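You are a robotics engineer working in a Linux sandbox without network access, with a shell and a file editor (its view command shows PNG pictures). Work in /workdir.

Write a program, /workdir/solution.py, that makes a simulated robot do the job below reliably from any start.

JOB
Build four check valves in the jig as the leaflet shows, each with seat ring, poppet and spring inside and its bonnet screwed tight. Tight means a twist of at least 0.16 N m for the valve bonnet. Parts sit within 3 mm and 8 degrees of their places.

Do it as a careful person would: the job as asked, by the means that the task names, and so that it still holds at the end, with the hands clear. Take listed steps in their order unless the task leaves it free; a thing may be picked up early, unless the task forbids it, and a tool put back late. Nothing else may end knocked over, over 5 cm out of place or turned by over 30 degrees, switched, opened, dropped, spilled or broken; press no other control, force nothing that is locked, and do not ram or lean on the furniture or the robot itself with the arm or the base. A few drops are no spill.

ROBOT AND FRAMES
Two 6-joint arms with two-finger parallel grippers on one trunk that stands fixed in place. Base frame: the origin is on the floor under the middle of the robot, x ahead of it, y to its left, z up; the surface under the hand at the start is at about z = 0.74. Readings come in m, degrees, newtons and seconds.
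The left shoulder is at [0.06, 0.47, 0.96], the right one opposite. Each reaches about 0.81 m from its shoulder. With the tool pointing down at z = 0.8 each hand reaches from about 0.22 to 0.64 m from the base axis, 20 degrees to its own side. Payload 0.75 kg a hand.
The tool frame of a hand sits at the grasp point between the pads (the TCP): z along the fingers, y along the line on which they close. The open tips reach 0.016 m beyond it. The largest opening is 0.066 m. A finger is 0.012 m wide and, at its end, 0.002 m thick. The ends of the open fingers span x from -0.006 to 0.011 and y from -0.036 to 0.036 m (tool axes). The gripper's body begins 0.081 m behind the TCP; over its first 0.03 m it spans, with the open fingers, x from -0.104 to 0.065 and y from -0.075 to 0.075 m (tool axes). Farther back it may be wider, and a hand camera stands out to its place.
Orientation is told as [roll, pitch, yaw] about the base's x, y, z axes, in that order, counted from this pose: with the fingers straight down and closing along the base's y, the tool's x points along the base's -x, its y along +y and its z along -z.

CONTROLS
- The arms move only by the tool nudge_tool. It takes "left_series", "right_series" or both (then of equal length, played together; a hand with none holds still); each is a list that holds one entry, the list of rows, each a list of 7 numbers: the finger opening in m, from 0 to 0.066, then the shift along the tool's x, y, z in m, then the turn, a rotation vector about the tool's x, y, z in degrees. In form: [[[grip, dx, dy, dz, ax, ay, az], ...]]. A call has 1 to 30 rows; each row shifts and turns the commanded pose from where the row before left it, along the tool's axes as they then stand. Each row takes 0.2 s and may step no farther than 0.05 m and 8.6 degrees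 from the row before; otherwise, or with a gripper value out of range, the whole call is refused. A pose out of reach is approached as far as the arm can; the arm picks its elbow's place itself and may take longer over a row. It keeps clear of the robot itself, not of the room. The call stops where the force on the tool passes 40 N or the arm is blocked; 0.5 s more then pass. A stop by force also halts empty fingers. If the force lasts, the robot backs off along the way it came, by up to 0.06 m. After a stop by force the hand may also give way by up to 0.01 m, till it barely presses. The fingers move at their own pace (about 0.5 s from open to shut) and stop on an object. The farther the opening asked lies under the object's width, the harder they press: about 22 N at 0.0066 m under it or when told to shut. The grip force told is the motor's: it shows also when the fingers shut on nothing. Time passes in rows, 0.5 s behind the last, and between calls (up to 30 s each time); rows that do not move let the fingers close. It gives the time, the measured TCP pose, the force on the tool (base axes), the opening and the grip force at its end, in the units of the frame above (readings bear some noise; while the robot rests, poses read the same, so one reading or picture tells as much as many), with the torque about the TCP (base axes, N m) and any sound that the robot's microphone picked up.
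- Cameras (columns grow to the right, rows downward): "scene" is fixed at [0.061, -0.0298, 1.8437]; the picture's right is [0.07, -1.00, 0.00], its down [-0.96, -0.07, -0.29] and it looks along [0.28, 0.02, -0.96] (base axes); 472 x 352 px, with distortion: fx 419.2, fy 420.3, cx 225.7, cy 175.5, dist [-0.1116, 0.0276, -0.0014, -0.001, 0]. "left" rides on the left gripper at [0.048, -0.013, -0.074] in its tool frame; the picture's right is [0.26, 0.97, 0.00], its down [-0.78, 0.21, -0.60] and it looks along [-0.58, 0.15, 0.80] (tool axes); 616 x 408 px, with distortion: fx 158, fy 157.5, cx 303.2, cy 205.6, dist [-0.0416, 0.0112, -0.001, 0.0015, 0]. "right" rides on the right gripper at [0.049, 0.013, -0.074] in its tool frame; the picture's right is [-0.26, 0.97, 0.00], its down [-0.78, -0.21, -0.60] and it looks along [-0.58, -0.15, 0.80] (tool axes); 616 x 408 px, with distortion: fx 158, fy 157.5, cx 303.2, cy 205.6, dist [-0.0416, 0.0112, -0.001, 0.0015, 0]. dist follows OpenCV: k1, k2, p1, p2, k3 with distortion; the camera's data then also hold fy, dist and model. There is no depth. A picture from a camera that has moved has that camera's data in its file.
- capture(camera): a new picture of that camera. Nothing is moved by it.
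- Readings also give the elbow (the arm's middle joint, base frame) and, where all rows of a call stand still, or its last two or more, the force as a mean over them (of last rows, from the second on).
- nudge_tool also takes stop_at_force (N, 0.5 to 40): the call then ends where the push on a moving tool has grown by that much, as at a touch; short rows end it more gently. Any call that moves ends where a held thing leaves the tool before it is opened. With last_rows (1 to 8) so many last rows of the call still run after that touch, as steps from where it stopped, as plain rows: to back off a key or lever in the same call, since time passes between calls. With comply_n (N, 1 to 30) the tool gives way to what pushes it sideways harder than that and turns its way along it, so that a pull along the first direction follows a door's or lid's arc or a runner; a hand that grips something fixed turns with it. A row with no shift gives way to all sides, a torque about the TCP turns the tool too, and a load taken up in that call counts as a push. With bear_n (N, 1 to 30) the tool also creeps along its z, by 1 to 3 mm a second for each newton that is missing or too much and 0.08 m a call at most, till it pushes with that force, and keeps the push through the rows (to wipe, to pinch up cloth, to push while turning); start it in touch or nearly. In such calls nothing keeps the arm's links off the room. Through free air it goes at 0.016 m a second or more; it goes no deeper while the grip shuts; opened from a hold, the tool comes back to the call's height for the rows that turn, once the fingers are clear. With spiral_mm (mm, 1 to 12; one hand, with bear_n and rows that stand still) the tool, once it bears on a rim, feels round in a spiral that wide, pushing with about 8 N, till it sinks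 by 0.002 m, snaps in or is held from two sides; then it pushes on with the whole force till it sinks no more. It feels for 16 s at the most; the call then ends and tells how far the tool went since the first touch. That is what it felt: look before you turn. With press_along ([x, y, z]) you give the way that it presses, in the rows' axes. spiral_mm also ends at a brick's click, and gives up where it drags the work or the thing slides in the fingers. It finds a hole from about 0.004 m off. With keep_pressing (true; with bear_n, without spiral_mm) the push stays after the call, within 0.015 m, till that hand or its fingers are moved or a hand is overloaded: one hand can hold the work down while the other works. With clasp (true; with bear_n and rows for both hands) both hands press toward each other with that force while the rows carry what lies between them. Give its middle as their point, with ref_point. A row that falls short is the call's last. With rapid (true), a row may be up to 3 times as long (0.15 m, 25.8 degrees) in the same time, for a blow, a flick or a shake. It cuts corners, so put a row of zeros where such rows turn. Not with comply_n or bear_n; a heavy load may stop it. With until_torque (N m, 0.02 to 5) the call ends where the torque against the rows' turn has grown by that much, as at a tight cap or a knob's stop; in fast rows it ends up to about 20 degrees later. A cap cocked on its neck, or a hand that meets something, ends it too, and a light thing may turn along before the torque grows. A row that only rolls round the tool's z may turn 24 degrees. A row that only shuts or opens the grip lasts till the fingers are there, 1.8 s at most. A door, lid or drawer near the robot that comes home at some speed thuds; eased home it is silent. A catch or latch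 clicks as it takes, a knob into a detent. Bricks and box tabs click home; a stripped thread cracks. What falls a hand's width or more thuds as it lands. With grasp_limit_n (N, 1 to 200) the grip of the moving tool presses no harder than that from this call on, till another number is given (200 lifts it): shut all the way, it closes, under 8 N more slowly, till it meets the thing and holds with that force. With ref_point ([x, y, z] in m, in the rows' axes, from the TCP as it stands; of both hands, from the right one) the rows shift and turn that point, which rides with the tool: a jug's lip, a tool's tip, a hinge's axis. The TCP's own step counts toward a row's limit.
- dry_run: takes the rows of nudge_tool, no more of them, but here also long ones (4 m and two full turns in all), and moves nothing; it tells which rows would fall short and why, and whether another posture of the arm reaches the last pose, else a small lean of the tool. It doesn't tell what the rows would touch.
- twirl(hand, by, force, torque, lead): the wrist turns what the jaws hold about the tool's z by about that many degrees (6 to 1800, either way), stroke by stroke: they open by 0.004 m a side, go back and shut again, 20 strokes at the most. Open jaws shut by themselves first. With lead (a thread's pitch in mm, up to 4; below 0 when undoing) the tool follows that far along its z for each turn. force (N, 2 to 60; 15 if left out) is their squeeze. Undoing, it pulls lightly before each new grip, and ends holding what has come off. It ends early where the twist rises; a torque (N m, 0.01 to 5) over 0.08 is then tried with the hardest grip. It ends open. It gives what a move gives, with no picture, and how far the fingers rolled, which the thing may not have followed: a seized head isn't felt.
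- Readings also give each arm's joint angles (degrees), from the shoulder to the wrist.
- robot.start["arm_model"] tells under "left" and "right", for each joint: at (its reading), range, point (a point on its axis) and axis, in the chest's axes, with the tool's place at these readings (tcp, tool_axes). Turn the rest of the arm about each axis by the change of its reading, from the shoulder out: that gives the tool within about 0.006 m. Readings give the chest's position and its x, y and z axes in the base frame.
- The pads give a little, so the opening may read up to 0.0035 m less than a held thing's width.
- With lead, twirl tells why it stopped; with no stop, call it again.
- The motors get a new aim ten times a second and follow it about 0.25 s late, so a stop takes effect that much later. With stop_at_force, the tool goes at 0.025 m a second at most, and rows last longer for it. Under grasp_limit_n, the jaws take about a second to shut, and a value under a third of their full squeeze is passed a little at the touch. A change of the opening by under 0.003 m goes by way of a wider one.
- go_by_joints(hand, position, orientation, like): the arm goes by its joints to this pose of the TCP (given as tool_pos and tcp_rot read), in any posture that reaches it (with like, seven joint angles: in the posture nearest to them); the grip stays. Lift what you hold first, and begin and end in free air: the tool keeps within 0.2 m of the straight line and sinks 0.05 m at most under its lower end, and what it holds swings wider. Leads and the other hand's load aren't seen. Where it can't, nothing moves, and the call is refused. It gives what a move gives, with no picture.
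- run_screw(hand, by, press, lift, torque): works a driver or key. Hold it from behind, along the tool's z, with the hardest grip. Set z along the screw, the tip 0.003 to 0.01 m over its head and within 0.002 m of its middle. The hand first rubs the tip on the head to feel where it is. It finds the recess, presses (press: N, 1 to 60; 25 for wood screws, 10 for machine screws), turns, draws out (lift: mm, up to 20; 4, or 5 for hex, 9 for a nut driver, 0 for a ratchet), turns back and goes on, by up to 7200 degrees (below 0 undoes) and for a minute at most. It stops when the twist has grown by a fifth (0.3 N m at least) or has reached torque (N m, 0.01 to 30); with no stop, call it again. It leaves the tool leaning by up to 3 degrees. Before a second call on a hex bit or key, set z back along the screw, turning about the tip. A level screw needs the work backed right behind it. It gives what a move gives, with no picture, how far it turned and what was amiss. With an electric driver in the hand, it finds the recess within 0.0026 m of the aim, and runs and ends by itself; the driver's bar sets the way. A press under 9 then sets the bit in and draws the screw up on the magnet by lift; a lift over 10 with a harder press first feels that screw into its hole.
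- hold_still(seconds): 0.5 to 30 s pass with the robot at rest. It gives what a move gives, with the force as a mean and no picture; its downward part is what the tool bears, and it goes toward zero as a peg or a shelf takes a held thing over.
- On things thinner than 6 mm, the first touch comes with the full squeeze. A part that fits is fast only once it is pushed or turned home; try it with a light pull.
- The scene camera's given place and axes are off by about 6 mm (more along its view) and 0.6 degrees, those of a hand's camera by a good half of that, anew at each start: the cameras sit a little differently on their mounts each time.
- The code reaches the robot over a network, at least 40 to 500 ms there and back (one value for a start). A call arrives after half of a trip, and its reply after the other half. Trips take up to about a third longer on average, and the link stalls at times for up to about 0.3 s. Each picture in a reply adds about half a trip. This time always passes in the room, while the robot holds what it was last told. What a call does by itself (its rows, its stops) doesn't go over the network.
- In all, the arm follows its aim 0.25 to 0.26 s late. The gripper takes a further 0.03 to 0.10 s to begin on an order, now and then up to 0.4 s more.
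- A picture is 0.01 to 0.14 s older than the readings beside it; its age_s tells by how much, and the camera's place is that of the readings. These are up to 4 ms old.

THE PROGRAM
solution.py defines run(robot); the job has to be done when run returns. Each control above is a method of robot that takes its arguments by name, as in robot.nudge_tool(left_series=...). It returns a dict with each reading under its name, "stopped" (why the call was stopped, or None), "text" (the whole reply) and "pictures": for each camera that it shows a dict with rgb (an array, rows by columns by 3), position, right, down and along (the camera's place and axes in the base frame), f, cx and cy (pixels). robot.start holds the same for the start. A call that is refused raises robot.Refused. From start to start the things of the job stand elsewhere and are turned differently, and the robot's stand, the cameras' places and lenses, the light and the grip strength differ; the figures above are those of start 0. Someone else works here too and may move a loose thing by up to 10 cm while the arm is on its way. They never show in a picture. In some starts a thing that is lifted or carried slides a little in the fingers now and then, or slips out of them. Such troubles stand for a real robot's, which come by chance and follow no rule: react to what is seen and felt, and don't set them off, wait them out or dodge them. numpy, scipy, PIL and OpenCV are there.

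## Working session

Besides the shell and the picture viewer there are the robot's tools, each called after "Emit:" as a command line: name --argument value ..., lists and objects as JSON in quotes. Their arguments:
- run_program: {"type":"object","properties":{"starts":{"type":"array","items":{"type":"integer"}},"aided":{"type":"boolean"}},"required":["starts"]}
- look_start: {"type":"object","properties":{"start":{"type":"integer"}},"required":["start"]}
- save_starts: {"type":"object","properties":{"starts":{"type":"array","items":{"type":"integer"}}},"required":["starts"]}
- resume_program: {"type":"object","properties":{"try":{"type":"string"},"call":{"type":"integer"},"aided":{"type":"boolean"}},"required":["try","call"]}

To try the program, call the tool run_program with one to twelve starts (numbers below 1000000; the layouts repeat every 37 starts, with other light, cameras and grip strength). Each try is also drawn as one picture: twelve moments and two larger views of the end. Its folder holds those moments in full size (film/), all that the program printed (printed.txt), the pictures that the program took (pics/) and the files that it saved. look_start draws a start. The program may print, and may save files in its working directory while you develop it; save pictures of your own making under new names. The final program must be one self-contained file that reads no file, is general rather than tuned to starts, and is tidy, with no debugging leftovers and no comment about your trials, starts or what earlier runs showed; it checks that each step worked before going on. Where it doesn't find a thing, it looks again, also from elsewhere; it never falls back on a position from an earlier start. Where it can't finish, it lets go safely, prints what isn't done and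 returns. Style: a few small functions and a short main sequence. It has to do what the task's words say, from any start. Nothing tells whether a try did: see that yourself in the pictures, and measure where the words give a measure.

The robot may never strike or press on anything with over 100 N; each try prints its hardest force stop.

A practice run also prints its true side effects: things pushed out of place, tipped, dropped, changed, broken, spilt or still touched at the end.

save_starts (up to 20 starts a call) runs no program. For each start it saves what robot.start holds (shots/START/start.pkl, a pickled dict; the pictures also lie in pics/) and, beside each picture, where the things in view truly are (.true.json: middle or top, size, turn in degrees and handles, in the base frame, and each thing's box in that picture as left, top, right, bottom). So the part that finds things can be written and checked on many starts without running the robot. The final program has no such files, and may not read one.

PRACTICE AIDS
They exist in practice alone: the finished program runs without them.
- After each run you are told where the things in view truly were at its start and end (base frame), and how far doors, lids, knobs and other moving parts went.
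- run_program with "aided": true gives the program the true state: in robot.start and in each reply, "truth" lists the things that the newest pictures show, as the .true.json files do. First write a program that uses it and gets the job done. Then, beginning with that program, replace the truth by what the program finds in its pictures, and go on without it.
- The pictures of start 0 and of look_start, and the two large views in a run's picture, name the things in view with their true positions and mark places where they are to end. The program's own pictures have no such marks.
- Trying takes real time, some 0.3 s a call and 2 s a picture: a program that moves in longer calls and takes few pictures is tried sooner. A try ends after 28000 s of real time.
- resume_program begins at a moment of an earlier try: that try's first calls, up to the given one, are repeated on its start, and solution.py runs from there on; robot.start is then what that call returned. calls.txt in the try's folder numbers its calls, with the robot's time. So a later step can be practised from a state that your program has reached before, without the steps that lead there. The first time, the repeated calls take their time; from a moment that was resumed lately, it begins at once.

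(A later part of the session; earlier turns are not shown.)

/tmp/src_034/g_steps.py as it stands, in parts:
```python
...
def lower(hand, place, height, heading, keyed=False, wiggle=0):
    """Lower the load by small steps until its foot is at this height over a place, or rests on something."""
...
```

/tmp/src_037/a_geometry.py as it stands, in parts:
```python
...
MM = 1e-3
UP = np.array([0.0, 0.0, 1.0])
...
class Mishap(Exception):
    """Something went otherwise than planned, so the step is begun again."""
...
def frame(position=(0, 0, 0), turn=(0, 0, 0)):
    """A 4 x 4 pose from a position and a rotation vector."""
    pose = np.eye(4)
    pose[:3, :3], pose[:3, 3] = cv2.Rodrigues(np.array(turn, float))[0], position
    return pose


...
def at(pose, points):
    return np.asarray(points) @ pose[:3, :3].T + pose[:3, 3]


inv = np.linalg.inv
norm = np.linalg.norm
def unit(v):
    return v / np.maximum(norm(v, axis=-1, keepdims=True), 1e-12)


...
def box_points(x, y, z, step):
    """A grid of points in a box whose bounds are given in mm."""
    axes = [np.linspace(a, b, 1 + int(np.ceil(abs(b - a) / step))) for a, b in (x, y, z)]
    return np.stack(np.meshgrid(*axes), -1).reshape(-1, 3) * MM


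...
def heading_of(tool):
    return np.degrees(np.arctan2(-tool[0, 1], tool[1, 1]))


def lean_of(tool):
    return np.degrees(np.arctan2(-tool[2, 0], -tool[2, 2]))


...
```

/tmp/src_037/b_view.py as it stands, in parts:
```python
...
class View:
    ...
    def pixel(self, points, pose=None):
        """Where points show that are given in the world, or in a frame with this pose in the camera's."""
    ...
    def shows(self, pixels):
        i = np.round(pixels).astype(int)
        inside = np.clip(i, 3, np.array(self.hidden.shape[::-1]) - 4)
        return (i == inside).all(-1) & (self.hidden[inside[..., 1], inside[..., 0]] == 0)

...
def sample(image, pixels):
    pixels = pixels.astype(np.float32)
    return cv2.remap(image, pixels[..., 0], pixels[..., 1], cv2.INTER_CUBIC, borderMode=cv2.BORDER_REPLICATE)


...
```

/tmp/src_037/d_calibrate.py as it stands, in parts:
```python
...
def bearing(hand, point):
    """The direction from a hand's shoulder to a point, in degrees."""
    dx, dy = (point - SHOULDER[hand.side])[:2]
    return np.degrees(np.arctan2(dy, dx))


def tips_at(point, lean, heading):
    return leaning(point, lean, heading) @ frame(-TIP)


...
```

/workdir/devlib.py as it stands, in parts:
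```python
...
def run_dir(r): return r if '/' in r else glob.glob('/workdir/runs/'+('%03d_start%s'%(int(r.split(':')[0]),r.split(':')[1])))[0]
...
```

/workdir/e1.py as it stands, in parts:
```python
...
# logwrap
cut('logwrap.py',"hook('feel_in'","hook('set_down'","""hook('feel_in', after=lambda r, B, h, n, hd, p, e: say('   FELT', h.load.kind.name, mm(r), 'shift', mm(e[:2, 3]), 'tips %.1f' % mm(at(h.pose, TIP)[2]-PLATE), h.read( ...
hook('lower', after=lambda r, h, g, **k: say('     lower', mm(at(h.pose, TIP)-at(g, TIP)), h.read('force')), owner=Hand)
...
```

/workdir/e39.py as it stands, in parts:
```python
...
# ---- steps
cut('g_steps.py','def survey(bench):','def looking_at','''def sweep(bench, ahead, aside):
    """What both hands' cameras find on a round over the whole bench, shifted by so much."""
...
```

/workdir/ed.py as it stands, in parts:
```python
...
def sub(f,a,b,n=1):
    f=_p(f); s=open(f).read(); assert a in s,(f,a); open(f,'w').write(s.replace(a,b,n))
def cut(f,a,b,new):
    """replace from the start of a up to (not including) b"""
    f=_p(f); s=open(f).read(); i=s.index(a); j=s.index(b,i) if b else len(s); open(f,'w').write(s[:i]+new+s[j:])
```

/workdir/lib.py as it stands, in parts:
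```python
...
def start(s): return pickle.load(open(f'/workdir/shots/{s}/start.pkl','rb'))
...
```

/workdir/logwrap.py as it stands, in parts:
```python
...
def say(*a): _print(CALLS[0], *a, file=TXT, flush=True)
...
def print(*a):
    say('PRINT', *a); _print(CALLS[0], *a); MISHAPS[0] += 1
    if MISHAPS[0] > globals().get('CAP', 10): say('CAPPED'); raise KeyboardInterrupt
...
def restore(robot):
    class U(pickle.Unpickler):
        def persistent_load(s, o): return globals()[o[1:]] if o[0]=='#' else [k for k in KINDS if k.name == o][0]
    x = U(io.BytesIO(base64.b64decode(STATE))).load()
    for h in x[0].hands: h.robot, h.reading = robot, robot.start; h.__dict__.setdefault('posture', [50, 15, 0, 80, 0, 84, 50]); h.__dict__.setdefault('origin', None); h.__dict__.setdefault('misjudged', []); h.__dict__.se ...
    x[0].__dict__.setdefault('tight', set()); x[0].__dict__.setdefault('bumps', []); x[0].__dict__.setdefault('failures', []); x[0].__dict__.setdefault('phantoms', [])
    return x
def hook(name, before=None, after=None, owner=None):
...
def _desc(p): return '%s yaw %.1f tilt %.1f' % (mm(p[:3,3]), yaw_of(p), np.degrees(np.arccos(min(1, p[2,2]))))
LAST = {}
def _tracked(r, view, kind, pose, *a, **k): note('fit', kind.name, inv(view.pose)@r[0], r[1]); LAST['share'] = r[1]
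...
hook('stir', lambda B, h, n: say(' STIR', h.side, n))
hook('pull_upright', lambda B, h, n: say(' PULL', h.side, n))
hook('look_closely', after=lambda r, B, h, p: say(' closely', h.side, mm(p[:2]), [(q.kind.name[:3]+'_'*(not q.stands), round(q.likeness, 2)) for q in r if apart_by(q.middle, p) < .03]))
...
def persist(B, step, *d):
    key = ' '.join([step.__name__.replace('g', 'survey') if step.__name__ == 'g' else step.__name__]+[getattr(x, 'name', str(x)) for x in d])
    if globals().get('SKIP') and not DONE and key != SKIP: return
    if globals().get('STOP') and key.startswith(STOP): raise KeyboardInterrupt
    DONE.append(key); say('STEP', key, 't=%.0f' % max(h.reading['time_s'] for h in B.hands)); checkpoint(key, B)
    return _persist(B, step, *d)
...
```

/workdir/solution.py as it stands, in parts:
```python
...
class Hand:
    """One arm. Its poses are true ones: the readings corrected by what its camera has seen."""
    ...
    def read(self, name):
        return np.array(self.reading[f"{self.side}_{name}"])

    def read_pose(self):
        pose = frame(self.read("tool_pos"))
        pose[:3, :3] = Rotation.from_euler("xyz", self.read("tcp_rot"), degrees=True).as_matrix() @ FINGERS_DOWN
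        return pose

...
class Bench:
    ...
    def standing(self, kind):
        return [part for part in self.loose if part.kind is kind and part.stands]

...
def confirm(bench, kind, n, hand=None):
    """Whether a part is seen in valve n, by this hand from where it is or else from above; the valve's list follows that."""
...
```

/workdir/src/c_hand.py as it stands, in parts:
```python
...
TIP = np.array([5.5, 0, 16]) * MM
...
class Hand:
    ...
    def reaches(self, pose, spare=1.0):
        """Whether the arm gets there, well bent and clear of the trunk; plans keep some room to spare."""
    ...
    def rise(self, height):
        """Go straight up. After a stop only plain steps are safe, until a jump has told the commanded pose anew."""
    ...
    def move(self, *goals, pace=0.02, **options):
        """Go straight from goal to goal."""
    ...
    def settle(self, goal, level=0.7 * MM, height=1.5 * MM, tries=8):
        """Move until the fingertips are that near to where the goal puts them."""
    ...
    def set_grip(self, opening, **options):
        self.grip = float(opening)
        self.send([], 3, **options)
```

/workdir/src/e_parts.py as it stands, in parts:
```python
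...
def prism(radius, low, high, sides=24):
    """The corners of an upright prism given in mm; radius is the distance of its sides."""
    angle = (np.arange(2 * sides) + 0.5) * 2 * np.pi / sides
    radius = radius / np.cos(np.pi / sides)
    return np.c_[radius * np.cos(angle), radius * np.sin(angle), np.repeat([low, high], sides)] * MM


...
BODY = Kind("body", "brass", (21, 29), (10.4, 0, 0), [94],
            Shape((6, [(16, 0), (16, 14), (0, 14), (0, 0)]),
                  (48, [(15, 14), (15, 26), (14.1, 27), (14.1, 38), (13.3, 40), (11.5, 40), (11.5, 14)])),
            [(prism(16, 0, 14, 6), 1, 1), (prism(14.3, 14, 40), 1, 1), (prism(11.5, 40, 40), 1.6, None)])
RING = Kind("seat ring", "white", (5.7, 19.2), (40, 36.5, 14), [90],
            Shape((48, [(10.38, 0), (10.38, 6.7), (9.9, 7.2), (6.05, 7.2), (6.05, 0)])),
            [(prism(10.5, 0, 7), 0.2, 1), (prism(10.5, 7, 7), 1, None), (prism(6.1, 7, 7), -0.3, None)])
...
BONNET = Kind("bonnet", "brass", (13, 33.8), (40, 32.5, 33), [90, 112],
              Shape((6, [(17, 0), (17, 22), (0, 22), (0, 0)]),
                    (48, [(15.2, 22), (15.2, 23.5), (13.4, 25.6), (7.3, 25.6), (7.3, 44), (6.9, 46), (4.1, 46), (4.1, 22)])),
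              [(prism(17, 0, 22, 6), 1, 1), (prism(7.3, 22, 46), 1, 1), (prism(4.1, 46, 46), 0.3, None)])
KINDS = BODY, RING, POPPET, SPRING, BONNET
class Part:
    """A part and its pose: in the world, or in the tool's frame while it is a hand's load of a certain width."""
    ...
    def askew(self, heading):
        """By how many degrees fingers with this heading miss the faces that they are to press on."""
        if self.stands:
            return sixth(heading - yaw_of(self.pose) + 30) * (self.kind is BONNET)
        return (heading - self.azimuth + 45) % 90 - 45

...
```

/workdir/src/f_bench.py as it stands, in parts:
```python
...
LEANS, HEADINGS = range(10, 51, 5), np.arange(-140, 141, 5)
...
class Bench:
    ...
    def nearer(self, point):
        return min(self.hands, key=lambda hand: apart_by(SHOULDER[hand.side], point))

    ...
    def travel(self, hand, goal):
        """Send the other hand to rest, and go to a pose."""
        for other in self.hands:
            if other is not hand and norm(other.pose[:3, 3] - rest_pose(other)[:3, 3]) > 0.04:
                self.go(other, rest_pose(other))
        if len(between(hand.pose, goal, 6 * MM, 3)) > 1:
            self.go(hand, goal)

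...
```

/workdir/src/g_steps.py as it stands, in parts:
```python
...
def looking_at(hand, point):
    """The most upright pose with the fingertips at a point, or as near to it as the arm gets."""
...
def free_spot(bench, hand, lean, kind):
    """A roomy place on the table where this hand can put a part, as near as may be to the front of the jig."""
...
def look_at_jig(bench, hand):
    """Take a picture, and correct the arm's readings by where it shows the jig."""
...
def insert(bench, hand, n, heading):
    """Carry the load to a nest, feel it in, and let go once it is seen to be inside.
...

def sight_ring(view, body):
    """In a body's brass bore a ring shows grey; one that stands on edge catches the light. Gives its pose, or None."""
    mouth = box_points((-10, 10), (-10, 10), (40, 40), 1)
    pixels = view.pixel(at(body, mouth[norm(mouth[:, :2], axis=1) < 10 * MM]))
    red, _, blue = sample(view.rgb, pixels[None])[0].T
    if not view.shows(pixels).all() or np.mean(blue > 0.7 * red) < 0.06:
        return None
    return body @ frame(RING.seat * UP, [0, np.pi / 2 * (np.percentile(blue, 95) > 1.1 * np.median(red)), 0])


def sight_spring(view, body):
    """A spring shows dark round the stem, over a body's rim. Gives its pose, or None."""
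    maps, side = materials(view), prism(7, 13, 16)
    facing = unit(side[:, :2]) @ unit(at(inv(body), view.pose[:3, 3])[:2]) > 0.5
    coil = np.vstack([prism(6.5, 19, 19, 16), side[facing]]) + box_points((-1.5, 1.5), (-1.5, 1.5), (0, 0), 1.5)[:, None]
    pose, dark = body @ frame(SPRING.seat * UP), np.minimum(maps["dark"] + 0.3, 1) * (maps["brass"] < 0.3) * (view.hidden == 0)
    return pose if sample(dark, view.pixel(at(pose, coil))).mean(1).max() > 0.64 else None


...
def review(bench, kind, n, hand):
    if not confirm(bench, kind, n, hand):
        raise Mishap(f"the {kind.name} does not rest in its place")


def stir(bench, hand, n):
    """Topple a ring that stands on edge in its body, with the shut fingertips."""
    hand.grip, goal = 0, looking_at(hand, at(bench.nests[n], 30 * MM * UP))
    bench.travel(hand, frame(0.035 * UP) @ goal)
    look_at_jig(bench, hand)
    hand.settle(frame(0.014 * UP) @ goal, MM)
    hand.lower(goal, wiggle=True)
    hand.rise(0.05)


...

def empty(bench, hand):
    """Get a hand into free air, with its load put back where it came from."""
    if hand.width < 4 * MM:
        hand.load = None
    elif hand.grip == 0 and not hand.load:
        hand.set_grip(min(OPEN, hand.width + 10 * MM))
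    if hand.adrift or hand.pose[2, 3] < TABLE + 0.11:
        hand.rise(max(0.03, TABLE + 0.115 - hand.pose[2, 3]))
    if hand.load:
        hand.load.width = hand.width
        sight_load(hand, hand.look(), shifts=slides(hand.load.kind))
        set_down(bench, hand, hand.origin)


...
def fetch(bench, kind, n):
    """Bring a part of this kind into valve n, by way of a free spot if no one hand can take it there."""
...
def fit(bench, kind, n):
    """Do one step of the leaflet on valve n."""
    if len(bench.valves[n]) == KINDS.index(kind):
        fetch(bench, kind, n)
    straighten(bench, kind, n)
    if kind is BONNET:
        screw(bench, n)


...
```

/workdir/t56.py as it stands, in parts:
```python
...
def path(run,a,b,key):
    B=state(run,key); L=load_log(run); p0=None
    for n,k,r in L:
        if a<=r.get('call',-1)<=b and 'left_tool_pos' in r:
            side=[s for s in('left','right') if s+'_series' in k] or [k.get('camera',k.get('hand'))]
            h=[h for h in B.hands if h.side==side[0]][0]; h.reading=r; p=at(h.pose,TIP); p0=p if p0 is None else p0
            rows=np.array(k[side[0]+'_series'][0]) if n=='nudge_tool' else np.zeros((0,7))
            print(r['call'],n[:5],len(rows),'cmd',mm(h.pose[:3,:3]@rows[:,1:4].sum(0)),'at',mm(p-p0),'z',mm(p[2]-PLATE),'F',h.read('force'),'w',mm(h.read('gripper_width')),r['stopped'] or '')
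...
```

View /workdir/v/a.png

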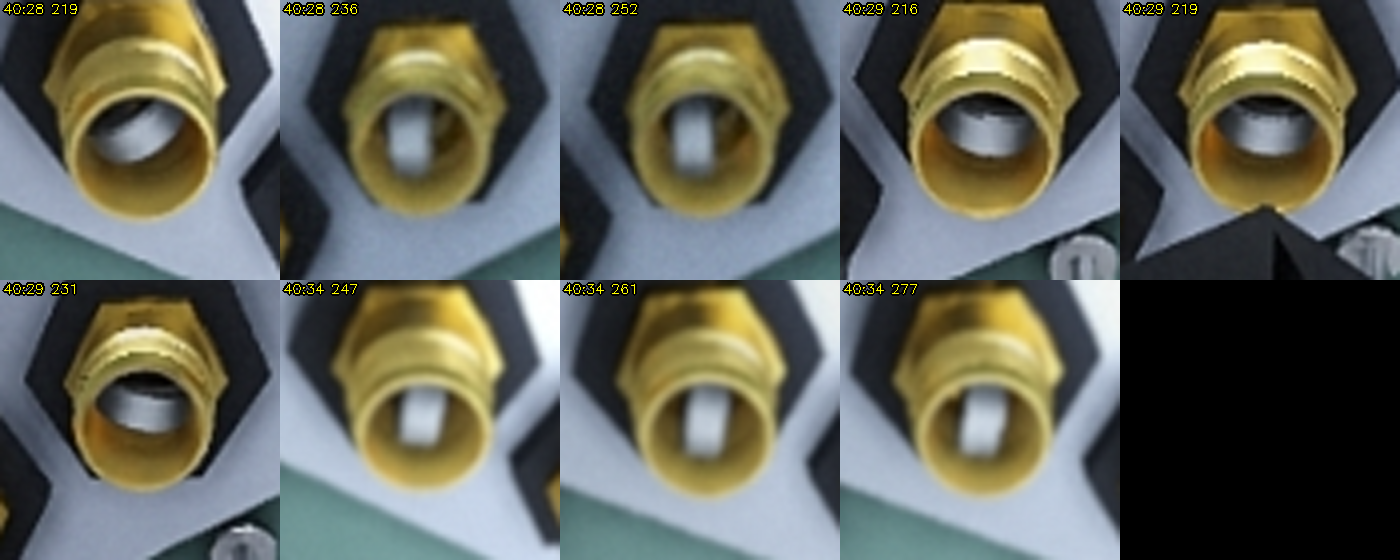

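```bash
cd /workdir && python - <<'P'
from ed import *
cut('g_steps.py','def stir(bench, hand, n):','def empty(bench, hand):','''def reach_into(bench, hand, goal, opening):
    """Bring the fingers, opened so far, down to a pose at the jig."""
    hand.grip = opening
    bench.travel(hand, frame(0.035 * UP) @ goal)
    look_at_jig(bench, hand)
    hand.settle(goal, MM, MM, 4)


def stir(bench, hand, n):
    """Push a ring that leans in its body down with the shut fingertips."""
    goal = looking_at(hand, at(bench.nests[n], 30 * MM * UP))
    reach_into(bench, hand, frame(0.014 * UP) @ goal, 0)
    hand.lower(goal, wiggle=True)
    hand.rise(0.05)


def rock(bench, hand, n):
    """Topple a ring that stands on edge: lift its body out, tip that to all sides, and put it back."""
    body = bench.valves[n][0]
    goal = looking_at(hand, at(body.pose, BODY.grip_height * UP))
    reach_into(bench, hand, goal, BODY.opening)
    hand.set_grip(0)
    spot = free_spot(bench, hand, lean_of(goal), BODY)
    hand.load, bench.valves[n] = Part(BODY, inv(hand.pose) @ body.pose, width=hand.width), []
    hand.origin = tips_at(spot + BODY.grip_height * UP, lean_of(goal), bearing(hand, spot))
    hand.move(frame(0.03 * UP) @ hand.pose, pace=4 * MM)
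    over = frame(0.11 * UP) @ hand.origin
    bench.travel(hand, over)
    tipped = [over @ frame(turn=np.radians(42) * axis) for axis in unit(prism(1, 0, 0, 6)[:6])]
    for pose in tipped:
        if hand.reaches(pose, 0.3):
            hand.move(pose, over)
    insert(bench, hand, n, heading_of(goal))
    review(bench, BODY, n, hand)


def pull_upright(bench, hand, n):
    """Take a cocked bonnet by its spout, and draw that over the middle of the valve."""
    spout = 39 * MM * UP
    goal = looking_at(hand, at(bench.nests[n], BONNET.seat * UP + spout))
    reach_into(bench, hand, frame(at(bench.valves[n][-1].pose, spout) - at(goal, TIP)) @ goal, 0.04)
    hand.set_grip(0)
    hand.settle(goal, MM, MM, 3)
    hand.set_grip(0.04)
    hand.rise(0.04)


def straighten(bench, kind, n):
    """Right the newest part of a valve if it sits askew."""
    hand = bench.nearer(bench.nests[n][:3, 3])
    for remedy in (stir, rock, stir, stir) if kind is RING else [pull_upright] * 4:
        if bench.valves[n][-1].tilt > 5:
            remedy(bench, hand, n)
            review(bench, kind, n, hand)
    if bench.valves[n][-1].tilt > 5:
        raise Mishap(f"the {kind.name} sits askew")


''')
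sub('g_steps.py','''    if len(bench.valves[n]) == KINDS.index(kind):
        fetch(bench, kind, n)
''','''    for lacking in KINDS[len(bench.valves[n]):KINDS.index(kind) + 1]:
        fetch(bench, lacking, n)
''')
sub('logwrap.py',"hook('pull_upright'","hook('rock', lambda B, h, n: say(' ROCK', h.side, n))\nhook('pull_upright'")
P
grep -E "CONFIRM bonnet . False|not yet tight|does not rest" runs/037*/log.txt | cut -c1-150 | head -20; grep -n "219\b" runs/040_start28/calls.txt | head -3; grep -h "STEP fit seat ring" runs/040_start{29,32}/log.txt;  grep -h "CONFIRM seat" runs/040_start{29,32}/log.txt | head -1; grep -h "CONFIRM seat" runs/040_start32/log.txt | head -1
```

```text
runs/037_start25/log.txt:291 PRINT trying again: the seat ring does not rest in its place
runs/037_start26/log.txt:339 PRINT trying again: the seat ring does not rest in its place
runs/037_start27/log.txt:1432 PRINT trying again: the bonnet is not yet tight
runs/037_start28/log.txt:661 PRINT trying again: the spring does not rest in its place
runs/037_start28/log.txt:990 PRINT trying again: the bonnet is not yet tight
runs/037_start28/log.txt:1289    CONFIRM bonnet 3 False 0.40 T[ 0.6 -0.9] z[29. 86.] tilt 12 yaw -81.0
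runs/037_start28/log.txt:1289 PRINT trying again: the bonnet does not rest in its place
runs/037_start28/log.txt:1394    CONFIRM bonnet 3 False 0.42 T[ 0.6 -0.9] z[29. 86.] tilt 12 yaw -81.0
runs/037_start28/log.txt:1515    CONFIRM bonnet 3 False 0.43 T[ 0.6 -0.9] z[29. 86.] tilt 12 yaw -81.0
runs/037_start28/log.txt:1625    CONFIRM bonnet 3 False 0.42 T[ 0.6 -0.9] z[29. 86.] tilt 12 yaw -81.0
runs/037_start28/log.txt:1738    CONFIRM bonnet 3 False 0.41 T[ 0.6 -0.9] z[29. 86.] tilt 12 yaw -81.0
runs/037_start32/log.txt:818    CONFIRM bonnet 2 False 0.33 
runs/037_start32/log.txt:818 PRINT trying again: the bonnet does not rest in its place
runs/037_start32/log.txt:925    CONFIRM bonnet 2 False 0.37 
runs/037_start32/log.txt:978    CONFIRM bonnet 2 False 0.27 
runs/037_start32/log.txt:978 PRINT trying again: the bonnet does not rest in its place
runs/037_start34/log.txt:745    CONFIRM bonnet 3 False 0.28 
runs/037_start34/log.txt:745 PRINT trying again: the bonnet does not rest in its place
runs/037_start34/log.txt:852    CONFIRM bonnet 3 False 0.28 
runs/037_start34/log.txt:893    CONFIRM bonnet 3 False 0.25 
219:219 429.0 s capture
631:631 1219.4 s nudge_tool
190 STEP fit seat ring 2 t=344
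212 STEP fit seat ring 2 t=359
216    CONFIRM seat ring 2 [ 0.2  0.2 13.2] yaw -83.8 tilt 90.0 0.49 T[-3.6  0.3] z[11. 37.] tilt 86 yaw 51.0
242    CONFIRM seat ring 2 [-0.3  0.  14.3] yaw 135.8 tilt 90.0 0.54 T[-3.8 -1.5] z[12. 36.] tilt 90 yaw 39.0
```

```bash
cd /workdir && cat > mkx.py <<'P'
import sys,pickle,base64,os
# mkx.py exp run:call ... : resume build keyed by time
from devlib import run_dir
S={}
for a in sys.argv[2:]:
    r,s,c=a.split(':'); d=run_dir(r+':'+s); L=pickle.load(open(d+'/log.pkl','rb')); c=int(c)
    cp=[x['note'] for n,k,x in L if n=='note' and x['note'][0]=='checkpoint' and x['note'][2]<=c][-1]
    x=[x for n,k,x in L if x.get('call')==c][0]; assert 'left_tool_pos' in x or print(a,'no readings') or 1
    t=float(open(d+'/calls.txt').read().split('\n%d '%c)[1].split()[0])
    S[t]=(base64.b64encode(cp[3]).decode(),cp[1],c); print(os.path.basename(d),c,cp[1],t,x.get('time_s'))
os.system('cat src/[a-y]_*.py > solution.py')
open('solution.py','a').write('\nSTATES=%r\n'%S+open(sys.argv[1]).read()+open('logwrap.py').read()+'''
_run2 = run
def run(robot):
    global STATE, KEY, set_up
    STATE, KEY, CALLS[0] = STATES[min(STATES, key=lambda t: abs(t-robot.start['time_s']))]
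    def set_up(hands):
        B = restore(RB[0])[0]
        for h in B.hands: h.aim, h.adrift, h.load, h.grip = h.read_pose(), True, None, h.width; h.rise(.03)
        return B
    Hand.__init__ = lambda s, *a: None
    _run2(robot)
''')
P
cat > xc.py <<'P'
CAP=4; LIMIT=900
def build(bench):
    w=KEY.split(); kind=[k for k in KINDS if k.name==' '.join(w[1:-1])][0]; n=int(w[-1])
    ps=bench.standing(kind)
    confirm(bench,kind,n)
    bench.loose=[p for p in bench.loose if p.kind is not kind]; bench.complete=lambda:True
    persist(bench,fit,kind,n)
P
for s in 28 29 32 34; do grep -E "^(218|215|241|246) " runs/040_start$s/calls.txt | tr '\n' ';'; echo; done; grep -B7 -m1 "CONFIRM bonnet 3 False" runs/037_start34/log.txt | cut -c1-140;  grep -B7 -m1 "CONFIRM bonnet 2 False" runs/037_start32/log.txt | cut -c1-140; grep -E "^(73[3-9]|80[5-9]) " runs/037_start3{2,4}/calls.txt | cut -d: -f2 | tr '\n' ';'
```

```text
215 424.2 s nudge_tool;218 428.6 s nudge_tool;241 478.0 s nudge_tool;246 486.4 s nudge_tool;
215 381.6 s nudge_tool;218 385.8 s nudge_tool;241 422.9 s nudge_tool;246 433.7 s nudge_tool;
215 366.6 s capture;218 371.0 s nudge_tool;241 402.0 s nudge_tool;246 407.6 s nudge_tool;
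215 396.7 s capture;218 405.0 s capture;241 442.5 s nudge_tool;246 449.9 s nudge_tool;
732    load [-0.5 -0.1 -3.1] change [-0.2  2.9  0.9] [13.3  0.8 -0.1] 0.65 w 33.8 
732    target [ 0.2 -0.7] 0.53 jig 0.85 off [-0.  -0.8  1.1] AT [-1.8  1.4 35.4]
732    FELT bonnet [ 1.3  1.9 35.4] shift [-0.4  0.5] tips 45.1 [13.  -9.9  9.8]
736    placed bonnet 3 False 0.33
739    placed bonnet 3 False 0.29
742    placed bonnet 3 False 0.30
745    placed bonnet 3 False 0.28
745    CONFIRM bonnet 3 False 0.28 
805    load [ 2.2  0.1 -1.3] change [0.  0.3 0.2] [ 1.  -0.1 -0.1] 0.71 w 33.8 
805    target [ 0.9 -0.4] 0.71 jig 0.91 off [-0.1 -0.3  1. ] AT [-1.1  0.6 33.5]
805    FELT bonnet [ 0.6  1.1 33.5] shift [-0.4  0.5] tips 45.8 [ 10.  -11.2  10.6]
809    placed bonnet 2 False 0.35
812    placed bonnet 2 False 0.43
815    placed bonnet 2 False 0.38
818    placed bonnet 2 False 0.33
818    CONFIRM bonnet 2 False 0.33 
733 1205.3 s nudge_tool;734 1206.8 s nudge_tool;735 1208.2 s nudge_tool;736 1209.7 s nudge_tool;737 1209.8 s capture;738 1211.4 s nudge_tool;739 1212.8 s nudge_tool;805 1312.0 s capture;806 1313.6 s nudge_tool;807 1315.0 s nudge_tool;808 1317.9 s nudge_tool;809 1318.0 s capture;733 1259.7 s nudge_tool;734 1261.2 s nudge_tool;735 1264.2 s nudge_tool;736 1264.5 s capture;737 1266.9 s nudge_tool;738 1268.7 s nudge_tool;739 1268.9 s capture;805 1402.7 s nudge_tool;806 1403.0 s capture;807 1406.3 s nudge_tool;808 1406.7 s capture;809 1410.8 s nudge_tool;
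```

```bash
cd /workdir && python mkx.py xc.py 40:28:218 40:29:215 40:32:241 40:34:246 37:34:735 37:32:808 && python -c "import ast;ast.parse(open('solution.py').read())"
```

```text
040_start28 218 fit seat ring 2 428.6 428.6
040_start29 215 fit seat ring 2 381.6 381.6
040_start32 241 fit seat ring 2 402.0 402.0
040_start34 246 fit seat ring 2 449.9 449.9
037_start34 735 fit bonnet 3 1264.2 1264.2
037_start32 808 fit bonnet 2 1317.9 1317.9
```

Emit:
resume_program --try "040_start28" --call 218 --aided true

```text
start 28: the program crashed; ended at 455 s after 11 calls; force stops 0; side effects: none; picture: runs/041_start28/film.png
truly, at the start (base frame, m): valve body middle [0.553, 0.072, 0.76], turned 18.0 degrees; valve body middle [0.347, -0.086, 0.76], turned -82.0 degrees; valve body middle [0.306, 0.017, 0.76], turned -141.0 degrees; valve body middle [0.372, 0.098, 0.76], turned 102.0 degrees; seat ring middle [0.47, -0.402, 0.744], turned 176.0 degrees; seat ring middle [0.299, -0.128, 0.744], turned 85.0 degrees; seat ring middle [0.582, -0.302, 0.744], turned 25.0 degrees; seat ring middle [0.557, -0.384, 0.744], turned 79.0 degrees; poppet middle [0.407, -0.279, 0.757], turned 11.0 degrees; poppet middle [0.405, -0.084, 0.753], turned -42.0 degrees; poppet middle [0.277, -0.312, 0.753], turned -22.0 degrees; poppet middle [0.505, -0.207, 0.757], turned 87.0 degrees; valve spring middle [0.545, -0.087, 0.75], turned -129.0 degrees; valve spring middle [0.349, -0.39, 0.75], turned -60.0 degrees; valve spring middle [0.41, -0.232, 0.754], turned 143.0 degrees; valve spring middle [0.316, -0.218, 0.754], turned -96.0 degrees
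truly, at the end (base frame, m): valve body middle [0.473, -0.106, 0.772], turned 31.0 degrees; valve body middle [0.474, -0.042, 0.772], turned -90.0 degrees; valve body middle [0.474, 0.087, 0.772], turned -150.0 degrees; valve body middle [0.474, 0.022, 0.772], turned 89.0 degrees; seat ring middle [0.47, -0.402, 0.744], turned 176.0 degrees; seat ring middle [0.474, 0.02, 0.776], turned 123.0 degrees; seat ring middle [0.582, -0.302, 0.744], turned 25.0 degrees; seat ring middle [0.557, -0.384, 0.744], turned 79.0 degrees; poppet middle [0.407, -0.279, 0.757], turned 11.0 degrees; poppet middle [0.405, -0.084, 0.753], turned -42.0 degrees; poppet middle [0.277, -0.312, 0.753], turned -22.0 degrees; poppet middle [0.505, -0.207, 0.757], turned 87.0 degrees; valve spring middle [0.545, -0.087, 0.75], turned -129.0 degrees; valve spring middle [0.349, -0.39, 0.75], turned -60.0 degrees; valve spring middle [0.41, -0.232, 0.754], turned 143.0 degrees; valve spring middle [0.316, -0.218, 0.754], turned -96.0 degrees
Traceback (most recent call last):
  File "solution.py", line 1849, in run
    _run2(robot)
    ~~~~~^^^^^^^
  File "solution.py", line 1833, in run
    try: _run(Logged(robot))
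         ~~~~^^^^^^^^^^^^^^^
  File "solution.py", line 1697, in run
    build(bench)
    ~~~~~^^^^^^^
  File "solution.py", line 1712, in build
    confirm(bench,kind,n)
    ~~~~~~~^^^^^^^^^^^^^^
  File "solution.py", line 1764, in g
    r = f(*a, **k)
  File "solution.py", line 1447, in confirm
    pose = sight_placed(bench, hand, kind, n)
  File "solution.py", line 1765, in g
    if after: after(r, *a, **k)
              ~~~~~^^^^^^^^^^^^
  File "solution.py", line 1809, in <lambda>
    hook('sight_placed', after=lambda r, B, h, k, n, *a: say('   placed', k.name, n, r is not None and _desc(inv(B.nests[n])@r), '%.2f' % LAST['share']))
                                                                                                                                          ~~~~^^^^^^^^^
KeyError: 'share'
```

```bash
cd /workdir; cut -c1-150 runs/041*/log.txt | head -70
```

```text
229 Traceback (most recent call last):
  File "solution.py", line 1833, in run
    try: _run(Logged(robot))
         ~~~~^^^^^^^^^^^^^^^
  File "solution.py", line 1697, in run
    build(bench)
    ~~~~~^^^^^^^
  File "solution.py", line 1712, in build
    confirm(bench,kind,n)
    ~~~~~~~^^^^^^^^^^^^^^
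  File "solution.py", line 1764, in g
    r = f(*a, **k)
  File "solution.py", line 1447, in confirm
    pose = sight_placed(bench, hand, kind, n)
  File "solution.py", line 1765, in g
    if after: after(r, *a, **k)
              ~~~~~^^^^^^^^^^^^
  File "solution.py", line 1809, in <lambda>
    hook('sight_placed', after=lambda r, B, h, k, n, *a: say('   placed', k.name, n, r is not None and _desc(inv(B.nests[n])@r), '%.2f' % LAST['share'
                                                                                                                                          ~~~~^^^^^^^^
KeyError: 'share'

229 END real 12 s
```

```bash
cd /workdir && sed -i "s/^LAST = {}/LAST = {'share': 0, 'jig': 0}/" logwrap.py && python mkx.py xc.py 40:28:218 40:29:215 40:32:241 40:34:246 37:34:735 37:32:808 >/dev/null
```

```text
(no output)
```

Emit:
resume_program --try "040_start28" --call 218 --aided true

```text
start 28: the program crashed; ended at 455 s after 11 calls; force stops 0; side effects: none; picture: runs/042_start28/film.png
truly, at the start (base frame, m): valve body middle [0.553, 0.072, 0.76], turned 18.0 degrees; valve body middle [0.347, -0.086, 0.76], turned -82.0 degrees; valve body middle [0.306, 0.017, 0.76], turned -141.0 degrees; valve body middle [0.372, 0.098, 0.76], turned 102.0 degrees; seat ring middle [0.47, -0.402, 0.744], turned 176.0 degrees; seat ring middle [0.299, -0.128, 0.744], turned 85.0 degrees; seat ring middle [0.582, -0.302, 0.744], turned 25.0 degrees; seat ring middle [0.557, -0.384, 0.744], turned 79.0 degrees; poppet middle [0.407, -0.279, 0.757], turned 11.0 degrees; poppet middle [0.405, -0.084, 0.753], turned -42.0 degrees; poppet middle [0.277, -0.312, 0.753], turned -22.0 degrees; poppet middle [0.505, -0.207, 0.757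], turned 87.0 degrees; valve spring middle [0.545, -0.087, 0.75], turned -129.0 degrees; valve spring middle [0.349, -0.39, 0.75], turned -60.0 degrees; valve spring middle [0.41, -0.232, 0.754], turned 143.0 degrees; valve spring middle [0.316, -0.218, 0.754], turned -96.0 degrees
truly, at the end (base frame, m): valve body middle [0.473, -0.106, 0.772], turned 31.0 degrees; valve body middle [0.474, -0.042, 0.772], turned -90.0 degrees; valve body middle [0.474, 0.087, 0.772], turned -150.0 degrees; valve body middle [0.474, 0.022, 0.772], turned 89.0 degrees; seat ring middle [0.47, -0.402, 0.744], turned 176.0 degrees; seat ring middle [0.474, 0.02, 0.776], turned 123.0 degrees; seat ring middle [0.582, -0.302, 0.744], turned 25.0 degrees; seat ring middle [0.557, -0.384, 0.744], turned 79.0 degrees; poppet middle [0.407, -0.279, 0.757], turned 11.0 degrees; poppet middle [0.405, -0.084, 0.753], turned -42.0 degrees; poppet middle [0.277, -0.312, 0.753], turned -22.0 degrees; poppet middle [0.505, -0.207, 0.757], turned 87.0 degrees; valve spring middle [0.545, -0.087, 0.75], turned -129.0 degrees; valve spring middle [0.349, -0.39, 0.75], turned -60.0 degrees; valve spring middle [0.41, -0.232, 0.754], turned 143.0 degrees; valve spring middle [0.316, -0.218, 0.754], turned -96.0 degrees
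Traceback (most recent call last):
  File "solution.py", line 1849, in run
    _run2(robot)
    ~~~~~^^^^^^^
  File "solution.py", line 1833, in run
    try: _run(Logged(robot))
         ~~~~^^^^^^^^^^^^^^^
  File "solution.py", line 1697, in run
    build(bench)
    ~~~~~^^^^^^^
  File "solution.py", line 1714, in build
    persist(bench,fit,kind,n)
    ~~~~~~~^^^^^^^^^^^^^^^^^^
  File "solution.py", line 1824, in persist
    DONE.append(key); say('STEP', key, 't=%.0f' % max(h.reading['time_s'] for h in B.hands)); checkpoint(key, B)
                                                                                              ~~~~~~~~~~^^^^^^^^
  File "solution.py", line 1750, in checkpoint
    f = io.BytesIO(); P(f).dump((B, *more)); note('checkpoint', name, CALLS[0], f.getvalue())
                      ~~~~~~~~~^^^^^^^^^^^^
AttributeError: Can't get local object 'build.<locals>.<lambda>'
```

```bash
cd /workdir; grep -vE "placed|target" runs/042*/log.txt | cut -c1-150 | head -70
```

```text
229    CONFIRM seat ring 2 [-0.2 -0.4 14. ] yaw -31.3 tilt 90.0 0.00 T[-3.2  0.6] z[11. 38.] tilt 82 yaw 123.0
229 STEP fit seat ring 2 t=454
229 Traceback (most recent call last):
  File "solution.py", line 1833, in run
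    try: _run(Logged(robot))
         ~~~~^^^^^^^^^^^^^^^
  File "solution.py", line 1697, in run
    build(bench)
    ~~~~~^^^^^^^
  File "solution.py", line 1714, in build
    persist(bench,fit,kind,n)
    ~~~~~~~^^^^^^^^^^^^^^^^^^
  File "solution.py", line 1824, in persist
    DONE.append(key); say('STEP', key, 't=%.0f' % max(h.reading['time_s'] for h in B.hands)); checkpoint(key, B)
                                                                                              ~~~~~~~~~~^^^^^^^^
  File "solution.py", line 1750, in checkpoint
    f = io.BytesIO(); P(f).dump((B, *more)); note('checkpoint', name, CALLS[0], f.getvalue())
                      ~~~~~~~~~^^^^^^^^^^^^
AttributeError: Can't get local object 'build.<locals>.<lambda>'

229 END real 13 s
```

```bash
cd /workdir && sed -i "s/bench.complete=lambda:True/Bench.complete=lambda s:True/" xc.py && python mkx.py xc.py 40:28:218 40:29:215 40:32:241 40:34:246 37:34:735 37:32:808 >/dev/null
```

```text
(no output)
```

Emit:
resume_program --try "040_start28" --call 218 --aided true

```text
start 28: the program ran to its end; ended at 1005 s after 285 calls; force stops 0; side effects: none; picture: runs/043_start28/film.png
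truly, at the start (base frame, m): valve body middle [0.553, 0.072, 0.76], turned 18.0 degrees; valve body middle [0.347, -0.086, 0.76], turned -82.0 degrees; valve body middle [0.306, 0.017, 0.76], turned -141.0 degrees; valve body middle [0.372, 0.098, 0.76], turned 102.0 degrees; seat ring middle [0.47, -0.402, 0.744], turned 176.0 degrees; seat ring middle [0.299, -0.128, 0.744], turned 85.0 degrees; seat ring middle [0.582, -0.302, 0.744], turned 25.0 degrees; seat ring middle [0.557, -0.384, 0.744], turned 79.0 degrees; poppet middle [0.407, -0.279, 0.757], turned 11.0 degrees; poppet middle [0.405, -0.084, 0.753], turned -42.0 degrees; poppet middle [0.277, -0.312, 0.753], turned -22.0 degrees; poppet middle [0.505, -0.207, 0.757], turned 87.0 degrees; valve spring middle [0.545, -0.087, 0.75], turned -129.0 degrees; valve spring middle [0.349, -0.39, 0.75], turned -60.0 degrees; valve spring middle [0.41, -0.232, 0.754], turned 143.0 degrees; valve spring middle [0.316, -0.218, 0.754], turned -96.0 degrees
truly, at the end (base frame, m): valve body middle [0.473, -0.106, 0.772], turned 31.0 degrees; valve body middle [0.474, -0.042, 0.772], turned -90.0 degrees; valve body middle [0.474, 0.087, 0.772], turned -150.0 degrees; valve body middle [0.474, 0.022, 0.772], turned 29.0 degrees; seat ring middle [0.47, -0.402, 0.744], turned 176.0 degrees; seat ring middle [0.473, 0.022, 0.776], turned -101.0 degrees; seat ring middle [0.582, -0.302, 0.744], turned 25.0 degrees; seat ring middle [0.557, -0.384, 0.744], turned 79.0 degrees; poppet middle [0.407, -0.279, 0.757], turned 11.0 degrees; poppet middle [0.405, -0.084, 0.753], turned -42.0 degrees; poppet middle [0.277, -0.312, 0.753], turned -22.0 degrees; poppet middle [0.505, -0.207, 0.757], turned 87.0 degrees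; valve spring middle [0.545, -0.087, 0.75], turned -129.0 degrees; valve spring middle [0.349, -0.39, 0.75], turned -60.0 degrees; valve spring middle [0.41, -0.232, 0.754], turned 143.0 degrees; valve spring middle [0.316, -0.218, 0.754], turned -96.0 degrees
308 trying again: the seat ring sits askew
342 trying again: the way is out of the left arm's reach
484 trying again: the seat ring sits askew
502 trying again: the body has slid in the fingers
503 trying again: stopped in row 1 (left hand): the held thing left the tool; the commanded pose is now the measured one
```

```bash
cd /workdir; grep -vE "placed|target" runs/043*/log.txt | cut -c1-150 | head -70
```

```text
229    CONFIRM seat ring 2 [-0.2 -0.4 14. ] yaw -31.3 tilt 90.0 0.00 T[-3.2  0.6] z[11. 38.] tilt 82 yaw 123.0
229 STEP fit seat ring 2 t=454
229  STIR left 2
243      wiggled (0.004,) [478.7  18.2 787.9] [-5.6  5.9  9.1]
245      wiggled (0.005,) [477.6  17.5 787.8] [-16.5  20.2   5.6]
245      lower [ 0.5 -1.9  5.8] [-16.5  20.2   5.6]
247    CONFIRM seat ring 2 [-0.2 -0.4 14. ] yaw -31.3 tilt 90.0 0.00 T[-4.2 -0.4] z[11. 37.] tilt 89 yaw 145.0
247  ROCK left 2
261  insert 2 -47
265    load [-0.1  1.   2.8] change [ 0.5  0.6 -4.2] [ 0.3 -1.1  1.7] 0.51 w 28.8 T[-3.6  2.8] z[25. 65.] tilt 0 yaw 91.0
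267    load [0.2 0.8 2.8] change [ 0.1  0.5 -0.1] [ 0.7 -0.2 -0.3] 0.55 w 28.8 T[-2.6  2.8] z[22. 63.] tilt 1 yaw 89.0
273      lower [ 1.6 -0.6 -0.7] [-2.8  3.5  2.4]
274    load [0.1 0.8 2.7] change [ 0.  -0.3  0.1] [-0.7 -0.1 -0.3] 0.52 w 28.8 T[-3.7  2.7] z[ 2. 44.] tilt 2 yaw 89.0
274    FELT body [-0.1  0.7 -0.5] shift [-2.   1.4] tips 23.3 [-2.8  3.5  2.4]
277    CONFIRM body 2 [-0.1 -0.1 -0.5] yaw -0.3 tilt 0.0 0.62 T[-3.2  2.6] z[ 0. 40.] tilt 0 yaw 90.0
278    CONFIRM seat ring 2 [-0.1 -0.1 13.5] yaw -40.2 tilt 90.0 0.62 T[-3.2  2.6] z[13. 36.] tilt 90 yaw 151.0
278  STIR left 2
288      wiggled (0.004,) [478.6  19.  787.9] [-6.9  8.2  7.1]
290      wiggled (0.005,) [478.   18.6 788. ] [-16.1  20.2   4.2]
290      lower [ 0.8 -0.9  6. ] [-16.1  20.2   4.2]
292    CONFIRM seat ring 2 [-0.1 -0.1 13.5] yaw -40.2 tilt 90.0 0.62 T[-3.2  1.6] z[12. 36.] tilt 90 yaw 151.0
292  STIR left 2
304      wiggled (0.004,) [478.2  18.7 788.2] [-13.8  16.1   5.8]
306      wiggled (0.005,) [478.1  18.1 788.3] [-15.6  18.4   3.5]
306      lower [ 1.  -1.3  6.3] [-15.6  18.4   3.5]
308    CONFIRM seat ring 2 [-0.1 -0.1 13.5] yaw -40.2 tilt 90.0 0.62 T[-3.2  1.6] z[13. 35.] tilt 90 yaw -31.0
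308 PRINT trying again: the seat ring sits askew
308 searched [0, 3, 0, 0, 0] [('pop', 412, -282, 0.89, np.True_), ('pop', 404, -86, 0.88, np.True_)]
308  STIR left 2
320      wiggled (0.004,) [479.2  18.4 787.7] [-7.1  6.7  6.6]
322      wiggled (0.005,) [478.6  18.1 787.7] [-9.3 12.1  7. ]
322      lower [ 1.4 -1.3  5.7] [-9.3 12.1  7. ]
324    CONFIRM seat ring 2 [-0.1 -0.1 13.5] yaw -40.2 tilt 90.0 0.62 T[-3.2  1.6] z[11. 37.] tilt 90 yaw -32.0
324  ROCK left 2
338  insert 2 -47
342    load [-1.5 -0.5 -0.6] change [-2.3 -1.1 -1.5] [-4.1  5.2 -2.2] 0.54 w 28.8 T[-3.3  4. ] z[25. 65.] tilt 1 yaw 90.0
342 PRINT trying again: the way is out of the left arm's reach
344    load [-1.2 -0.3 -0.2] change [ 1.6  1.5 -0.3] [ 3.8 -3.7  2.2] 0.54 w 28.8 T[-2.3  4.1] z[ 69. 110.] tilt 0 yaw 90.0
344  set_down [328.9 -32.  761. ] lean 10 heading -62
347    load [-1.  -0.1 -0.5] change [0.3 0.  0.2] [ 0.1  0.2 37.5] 0.48 w 28.8 T[-2.   2.7] z[58. 99.] tilt 1 yaw 75.0
356      lower [ 0.7 -1.3  1.4] [-3.8 10.3  4.7]
358    put [330.  -34.9 742. ] yaw 112.1 tilt 0.0
358 searched [0, 4, 0, 0, 0] [('pop', 404, -86, 0.88, np.True_), ('bod', 330, -35, 1, np.True_)]
358  pick body right (20, 65) [330.  -34.9 742. ] yaw 112.1 tilt 0.0 1.00
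364    loose [330.2 -33.4 740. ] yaw 133.9 tilt 0.0 0.73 T[-2.2  3.4] z[-12.  28.] tilt 0 yaw 75.0
366    loose [329.9 -33.6 739.8] yaw 134.8 tilt 0.0 0.74 T[-1.9  3.6] z[-12.  28.] tilt 0 yaw 75.0
369      centre 0.2,-2.0,5.2 -0.1,-1.1,1.0 -0.1,-0.2,-0.1
370    loose [330.2 -33.7 740.5] yaw 134.7 tilt 0.0 0.70 T[-2.2  3.7] z[-12.  28.] tilt 0 yaw 75.0
370      centre -0.4,-0.1,0.1
371      sink 0.0,0.0,2.9 -0.4,-0.7,0.4 fz 5
371    closed in [-0.8 -0.7  0.1]
372    shut 29.0 [329.7 -33.9 761.4]
373    load [-1.8 -0.2  0.5] change [ 0.4 -1.5  0. ] [-0.1 -0.3  0.3] 0.73 w 29.0 T[-2.7  2.3] z[-12.  28.] tilt 0 yaw 75.0
373    gripped 29.0 22.7 [-1.8 -0.2  0.5]
373  insert 2 40
376    load [-1.9 -0.4  0.6] change [-0.  -0.4 -0. ] [-0.5 -0.2  0.1] 0.64 w 29.0 T[-2.8  1.9] z[23. 63.] tilt 0 yaw 30.0
378    load [-1.9 -0.4  0.6] change [ 0.1 -0.1 -0. ] [-0.1 -0.1  0.4] 0.71 w 29.0 T[-3.9  1.9] z[11. 52.] tilt 1 yaw 30.0
388      settle True 10 [0.4 0.2 0.8]
393      lower [1.3 1.  0.3] [11.5 18.2  7.5]
394    load [-1.9 -0.4  0.6] change [0.  0.1 0. ] [ 0.2 -0.1  0.4] 0.61 w 28.8 T[-3.9  1.9] z[ 0. 40.] tilt 0 yaw 31.0
394    FELT body [0.8 0.7 0.4] shift [-0.4 -0.2] tips 21.3 [11.5 18.2  7.5]
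397    CONFIRM body 2 [ 0.2 -0.2  0.1] yaw 0.9 tilt 0.0 0.59 T[-3.2  2.6] z[ 0. 40.] tilt 0 yaw 31.0
404    CONFIRM seat ring 2 [ 0.2 -0.2 14.1] yaw -74.8 tilt 90.0 0.59 T[-4.2  2.6] z[12. 37.] tilt 90 yaw -91.0
404  STIR left 2
416      wiggled (0.004,) [478.6  18.7 787.7] [-16.3  19.3   6.7]
418      wiggled (0.005,) [478.3  18.4 787.8] [-16.   18.3   7.3]
418      lower [ 1.1 -1.   5.8] [-16.   18.3   7.3]
420    CONFIRM seat ring 2 [ 0.2 -0.2 14.1] yaw -74.8 tilt 90.0 0.59 T[-4.2  2.6] z[11. 37.] tilt 90 yaw -91.0
420  ROCK left 2
431  insert 2 -47
```

```bash
cd /workdir && python - <<'P'
from ed import *
cut('g_steps.py','def stir(bench, hand, n):','def pull_upright(','''def topple(bench, hand, n, side):
    """Tip over a ring that stands on edge: the finger on this side goes down beside it in the bore, and the gripper opens."""
    body, ring = bench.valves[n]
    point = at(body.pose, 32 * MM * UP)
    ahead = bearing(hand, point)
    aside = np.clip((ring.azimuth - ahead) % 180 - 90, -60, 60)
    poses = (tips_at(point, lean, ahead + share * aside) for share in (1, 0.6, 0) for lean in LEANS[:-3])
    goal = next((pose for pose in poses if hand.reaches(pose, 0.5)), looking_at(hand, point))
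    goal = frame(at(frame(turn=np.radians(heading_of(goal)) * UP), [(lean_of(goal) - 15) / 6.5 * MM, 15.3 * MM * side, 0])) @ goal
    reach_into(bench, hand, frame(11 * MM * UP) @ goal, 16 * MM)
    hand.lower(goal)
    hand.set_grip(36 * MM)
    hand.set_grip(26 * MM)
    hand.rise(0.05)


''')
cut('g_steps.py','    for remedy in (stir','def empty(','''    for side in (1, -1, 1, -1):
        if bench.valves[n][-1].tilt > 5:
            topple(bench, hand, n, side) if kind is RING else pull_upright(bench, hand, n)
            review(bench, kind, n, hand)
    if bench.valves[n][-1].tilt > 5:
        raise Mishap(f"the {kind.name} sits askew")


''')
cut('g_steps.py','def sight_ring(','def sight_spring(','''def sight_ring(view, body):
    """In a body's brass bore a ring shows grey; one that stands on edge shows as a bright band. Gives its pose, or None."""
    mouth = box_points((-10, 10), (-10, 10), (40, 40), 1)
    mouth = mouth[norm(mouth[:, :2], axis=1) < 10 * MM]
    pixels = view.pixel(at(body, mouth))
    red, _, blue = sample(view.rgb, pixels[None])[0].T
    if not view.shows(pixels).all() or np.mean(blue > 0.7 * red) < 0.06:
        return None
    bright = np.percentile(blue, 95)
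    band = np.linalg.eigh(np.cov(mouth[blue > 0.75 * bright].T))[1][:, 2]
    return body @ frame(RING.seat * UP, band * np.pi / 2 * (bright > 1.1 * np.median(red)))


''')
sub('logwrap.py',"hook('rock', lambda B, h, n: say(' ROCK', h.side, n))","hook('topple', lambda B, h, n, s: say(' TOPPLE', h.side, n, s, 'az %.0f bearing %.0f' % (B.valves[n][-1].azimuth, bearing(h, B.nests[n][:3,3]))))")
P
python mkx.py xc.py 40:28:218 40:29:215 40:32:241 40:34:246 37:34:735 37:32:808 >/dev/null
```

```text
(no output)
```

Emit:
resume_program --try "040_start28" --call 218 --aided true

```text
start 28: the program ran to its end; ended at 749 s after 179 calls; force stops 0; side effects: none; picture: runs/044_start28/film.png
truly, at the start (base frame, m): valve body middle [0.553, 0.072, 0.76], turned 18.0 degrees; valve body middle [0.347, -0.086, 0.76], turned -82.0 degrees; valve body middle [0.306, 0.017, 0.76], turned -141.0 degrees; valve body middle [0.372, 0.098, 0.76], turned 102.0 degrees; seat ring middle [0.47, -0.402, 0.744], turned 176.0 degrees; seat ring middle [0.299, -0.128, 0.744], turned 85.0 degrees; seat ring middle [0.582, -0.302, 0.744], turned 25.0 degrees; seat ring middle [0.557, -0.384, 0.744], turned 79.0 degrees; poppet middle [0.407, -0.279, 0.757], turned 11.0 degrees; poppet middle [0.405, -0.084, 0.753], turned -42.0 degrees; poppet middle [0.277, -0.312, 0.753], turned -22.0 degrees; poppet middle [0.505, -0.207, 0.757], turned 87.0 degrees; valve spring middle [0.545, -0.087, 0.75], turned -129.0 degrees; valve spring middle [0.349, -0.39, 0.75], turned -60.0 degrees; valve spring middle [0.41, -0.232, 0.754], turned 143.0 degrees; valve spring middle [0.316, -0.218, 0.754], turned -96.0 degrees
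truly, at the end (base frame, m): valve body middle [0.473, -0.106, 0.772], turned 31.0 degrees; valve body middle [0.474, -0.042, 0.772], turned -90.0 degrees; valve body middle [0.474, 0.087, 0.772], turned -150.0 degrees; valve body middle [0.475, 0.022, 0.772], turned 90.0 degrees; seat ring middle [0.47, -0.402, 0.744], turned 176.0 degrees; seat ring middle [0.475, 0.021, 0.77], turned -135.0 degrees; seat ring middle [0.582, -0.302, 0.744], turned 25.0 degrees; seat ring middle [0.557, -0.384, 0.744], turned 79.0 degrees; poppet middle [0.407, -0.279, 0.757], turned 11.0 degrees; poppet middle [0.405, -0.084, 0.753], turned -42.0 degrees; poppet middle [0.277, -0.312, 0.753], turned -22.0 degrees; poppet middle [0.505, -0.207, 0.757], turned 87.0 degrees; valve spring middle [0.545, -0.087, 0.75], turned -129.0 degrees; valve spring middle [0.349, -0.39, 0.75], turned -60.0 degrees; valve spring middle [0.41, -0.232, 0.754], turned 143.0 degrees; valve spring middle [0.316, -0.218, 0.754], turned -96.0 degrees
288 trying again: the seat ring sits askew
340 trying again: the seat ring sits askew
```

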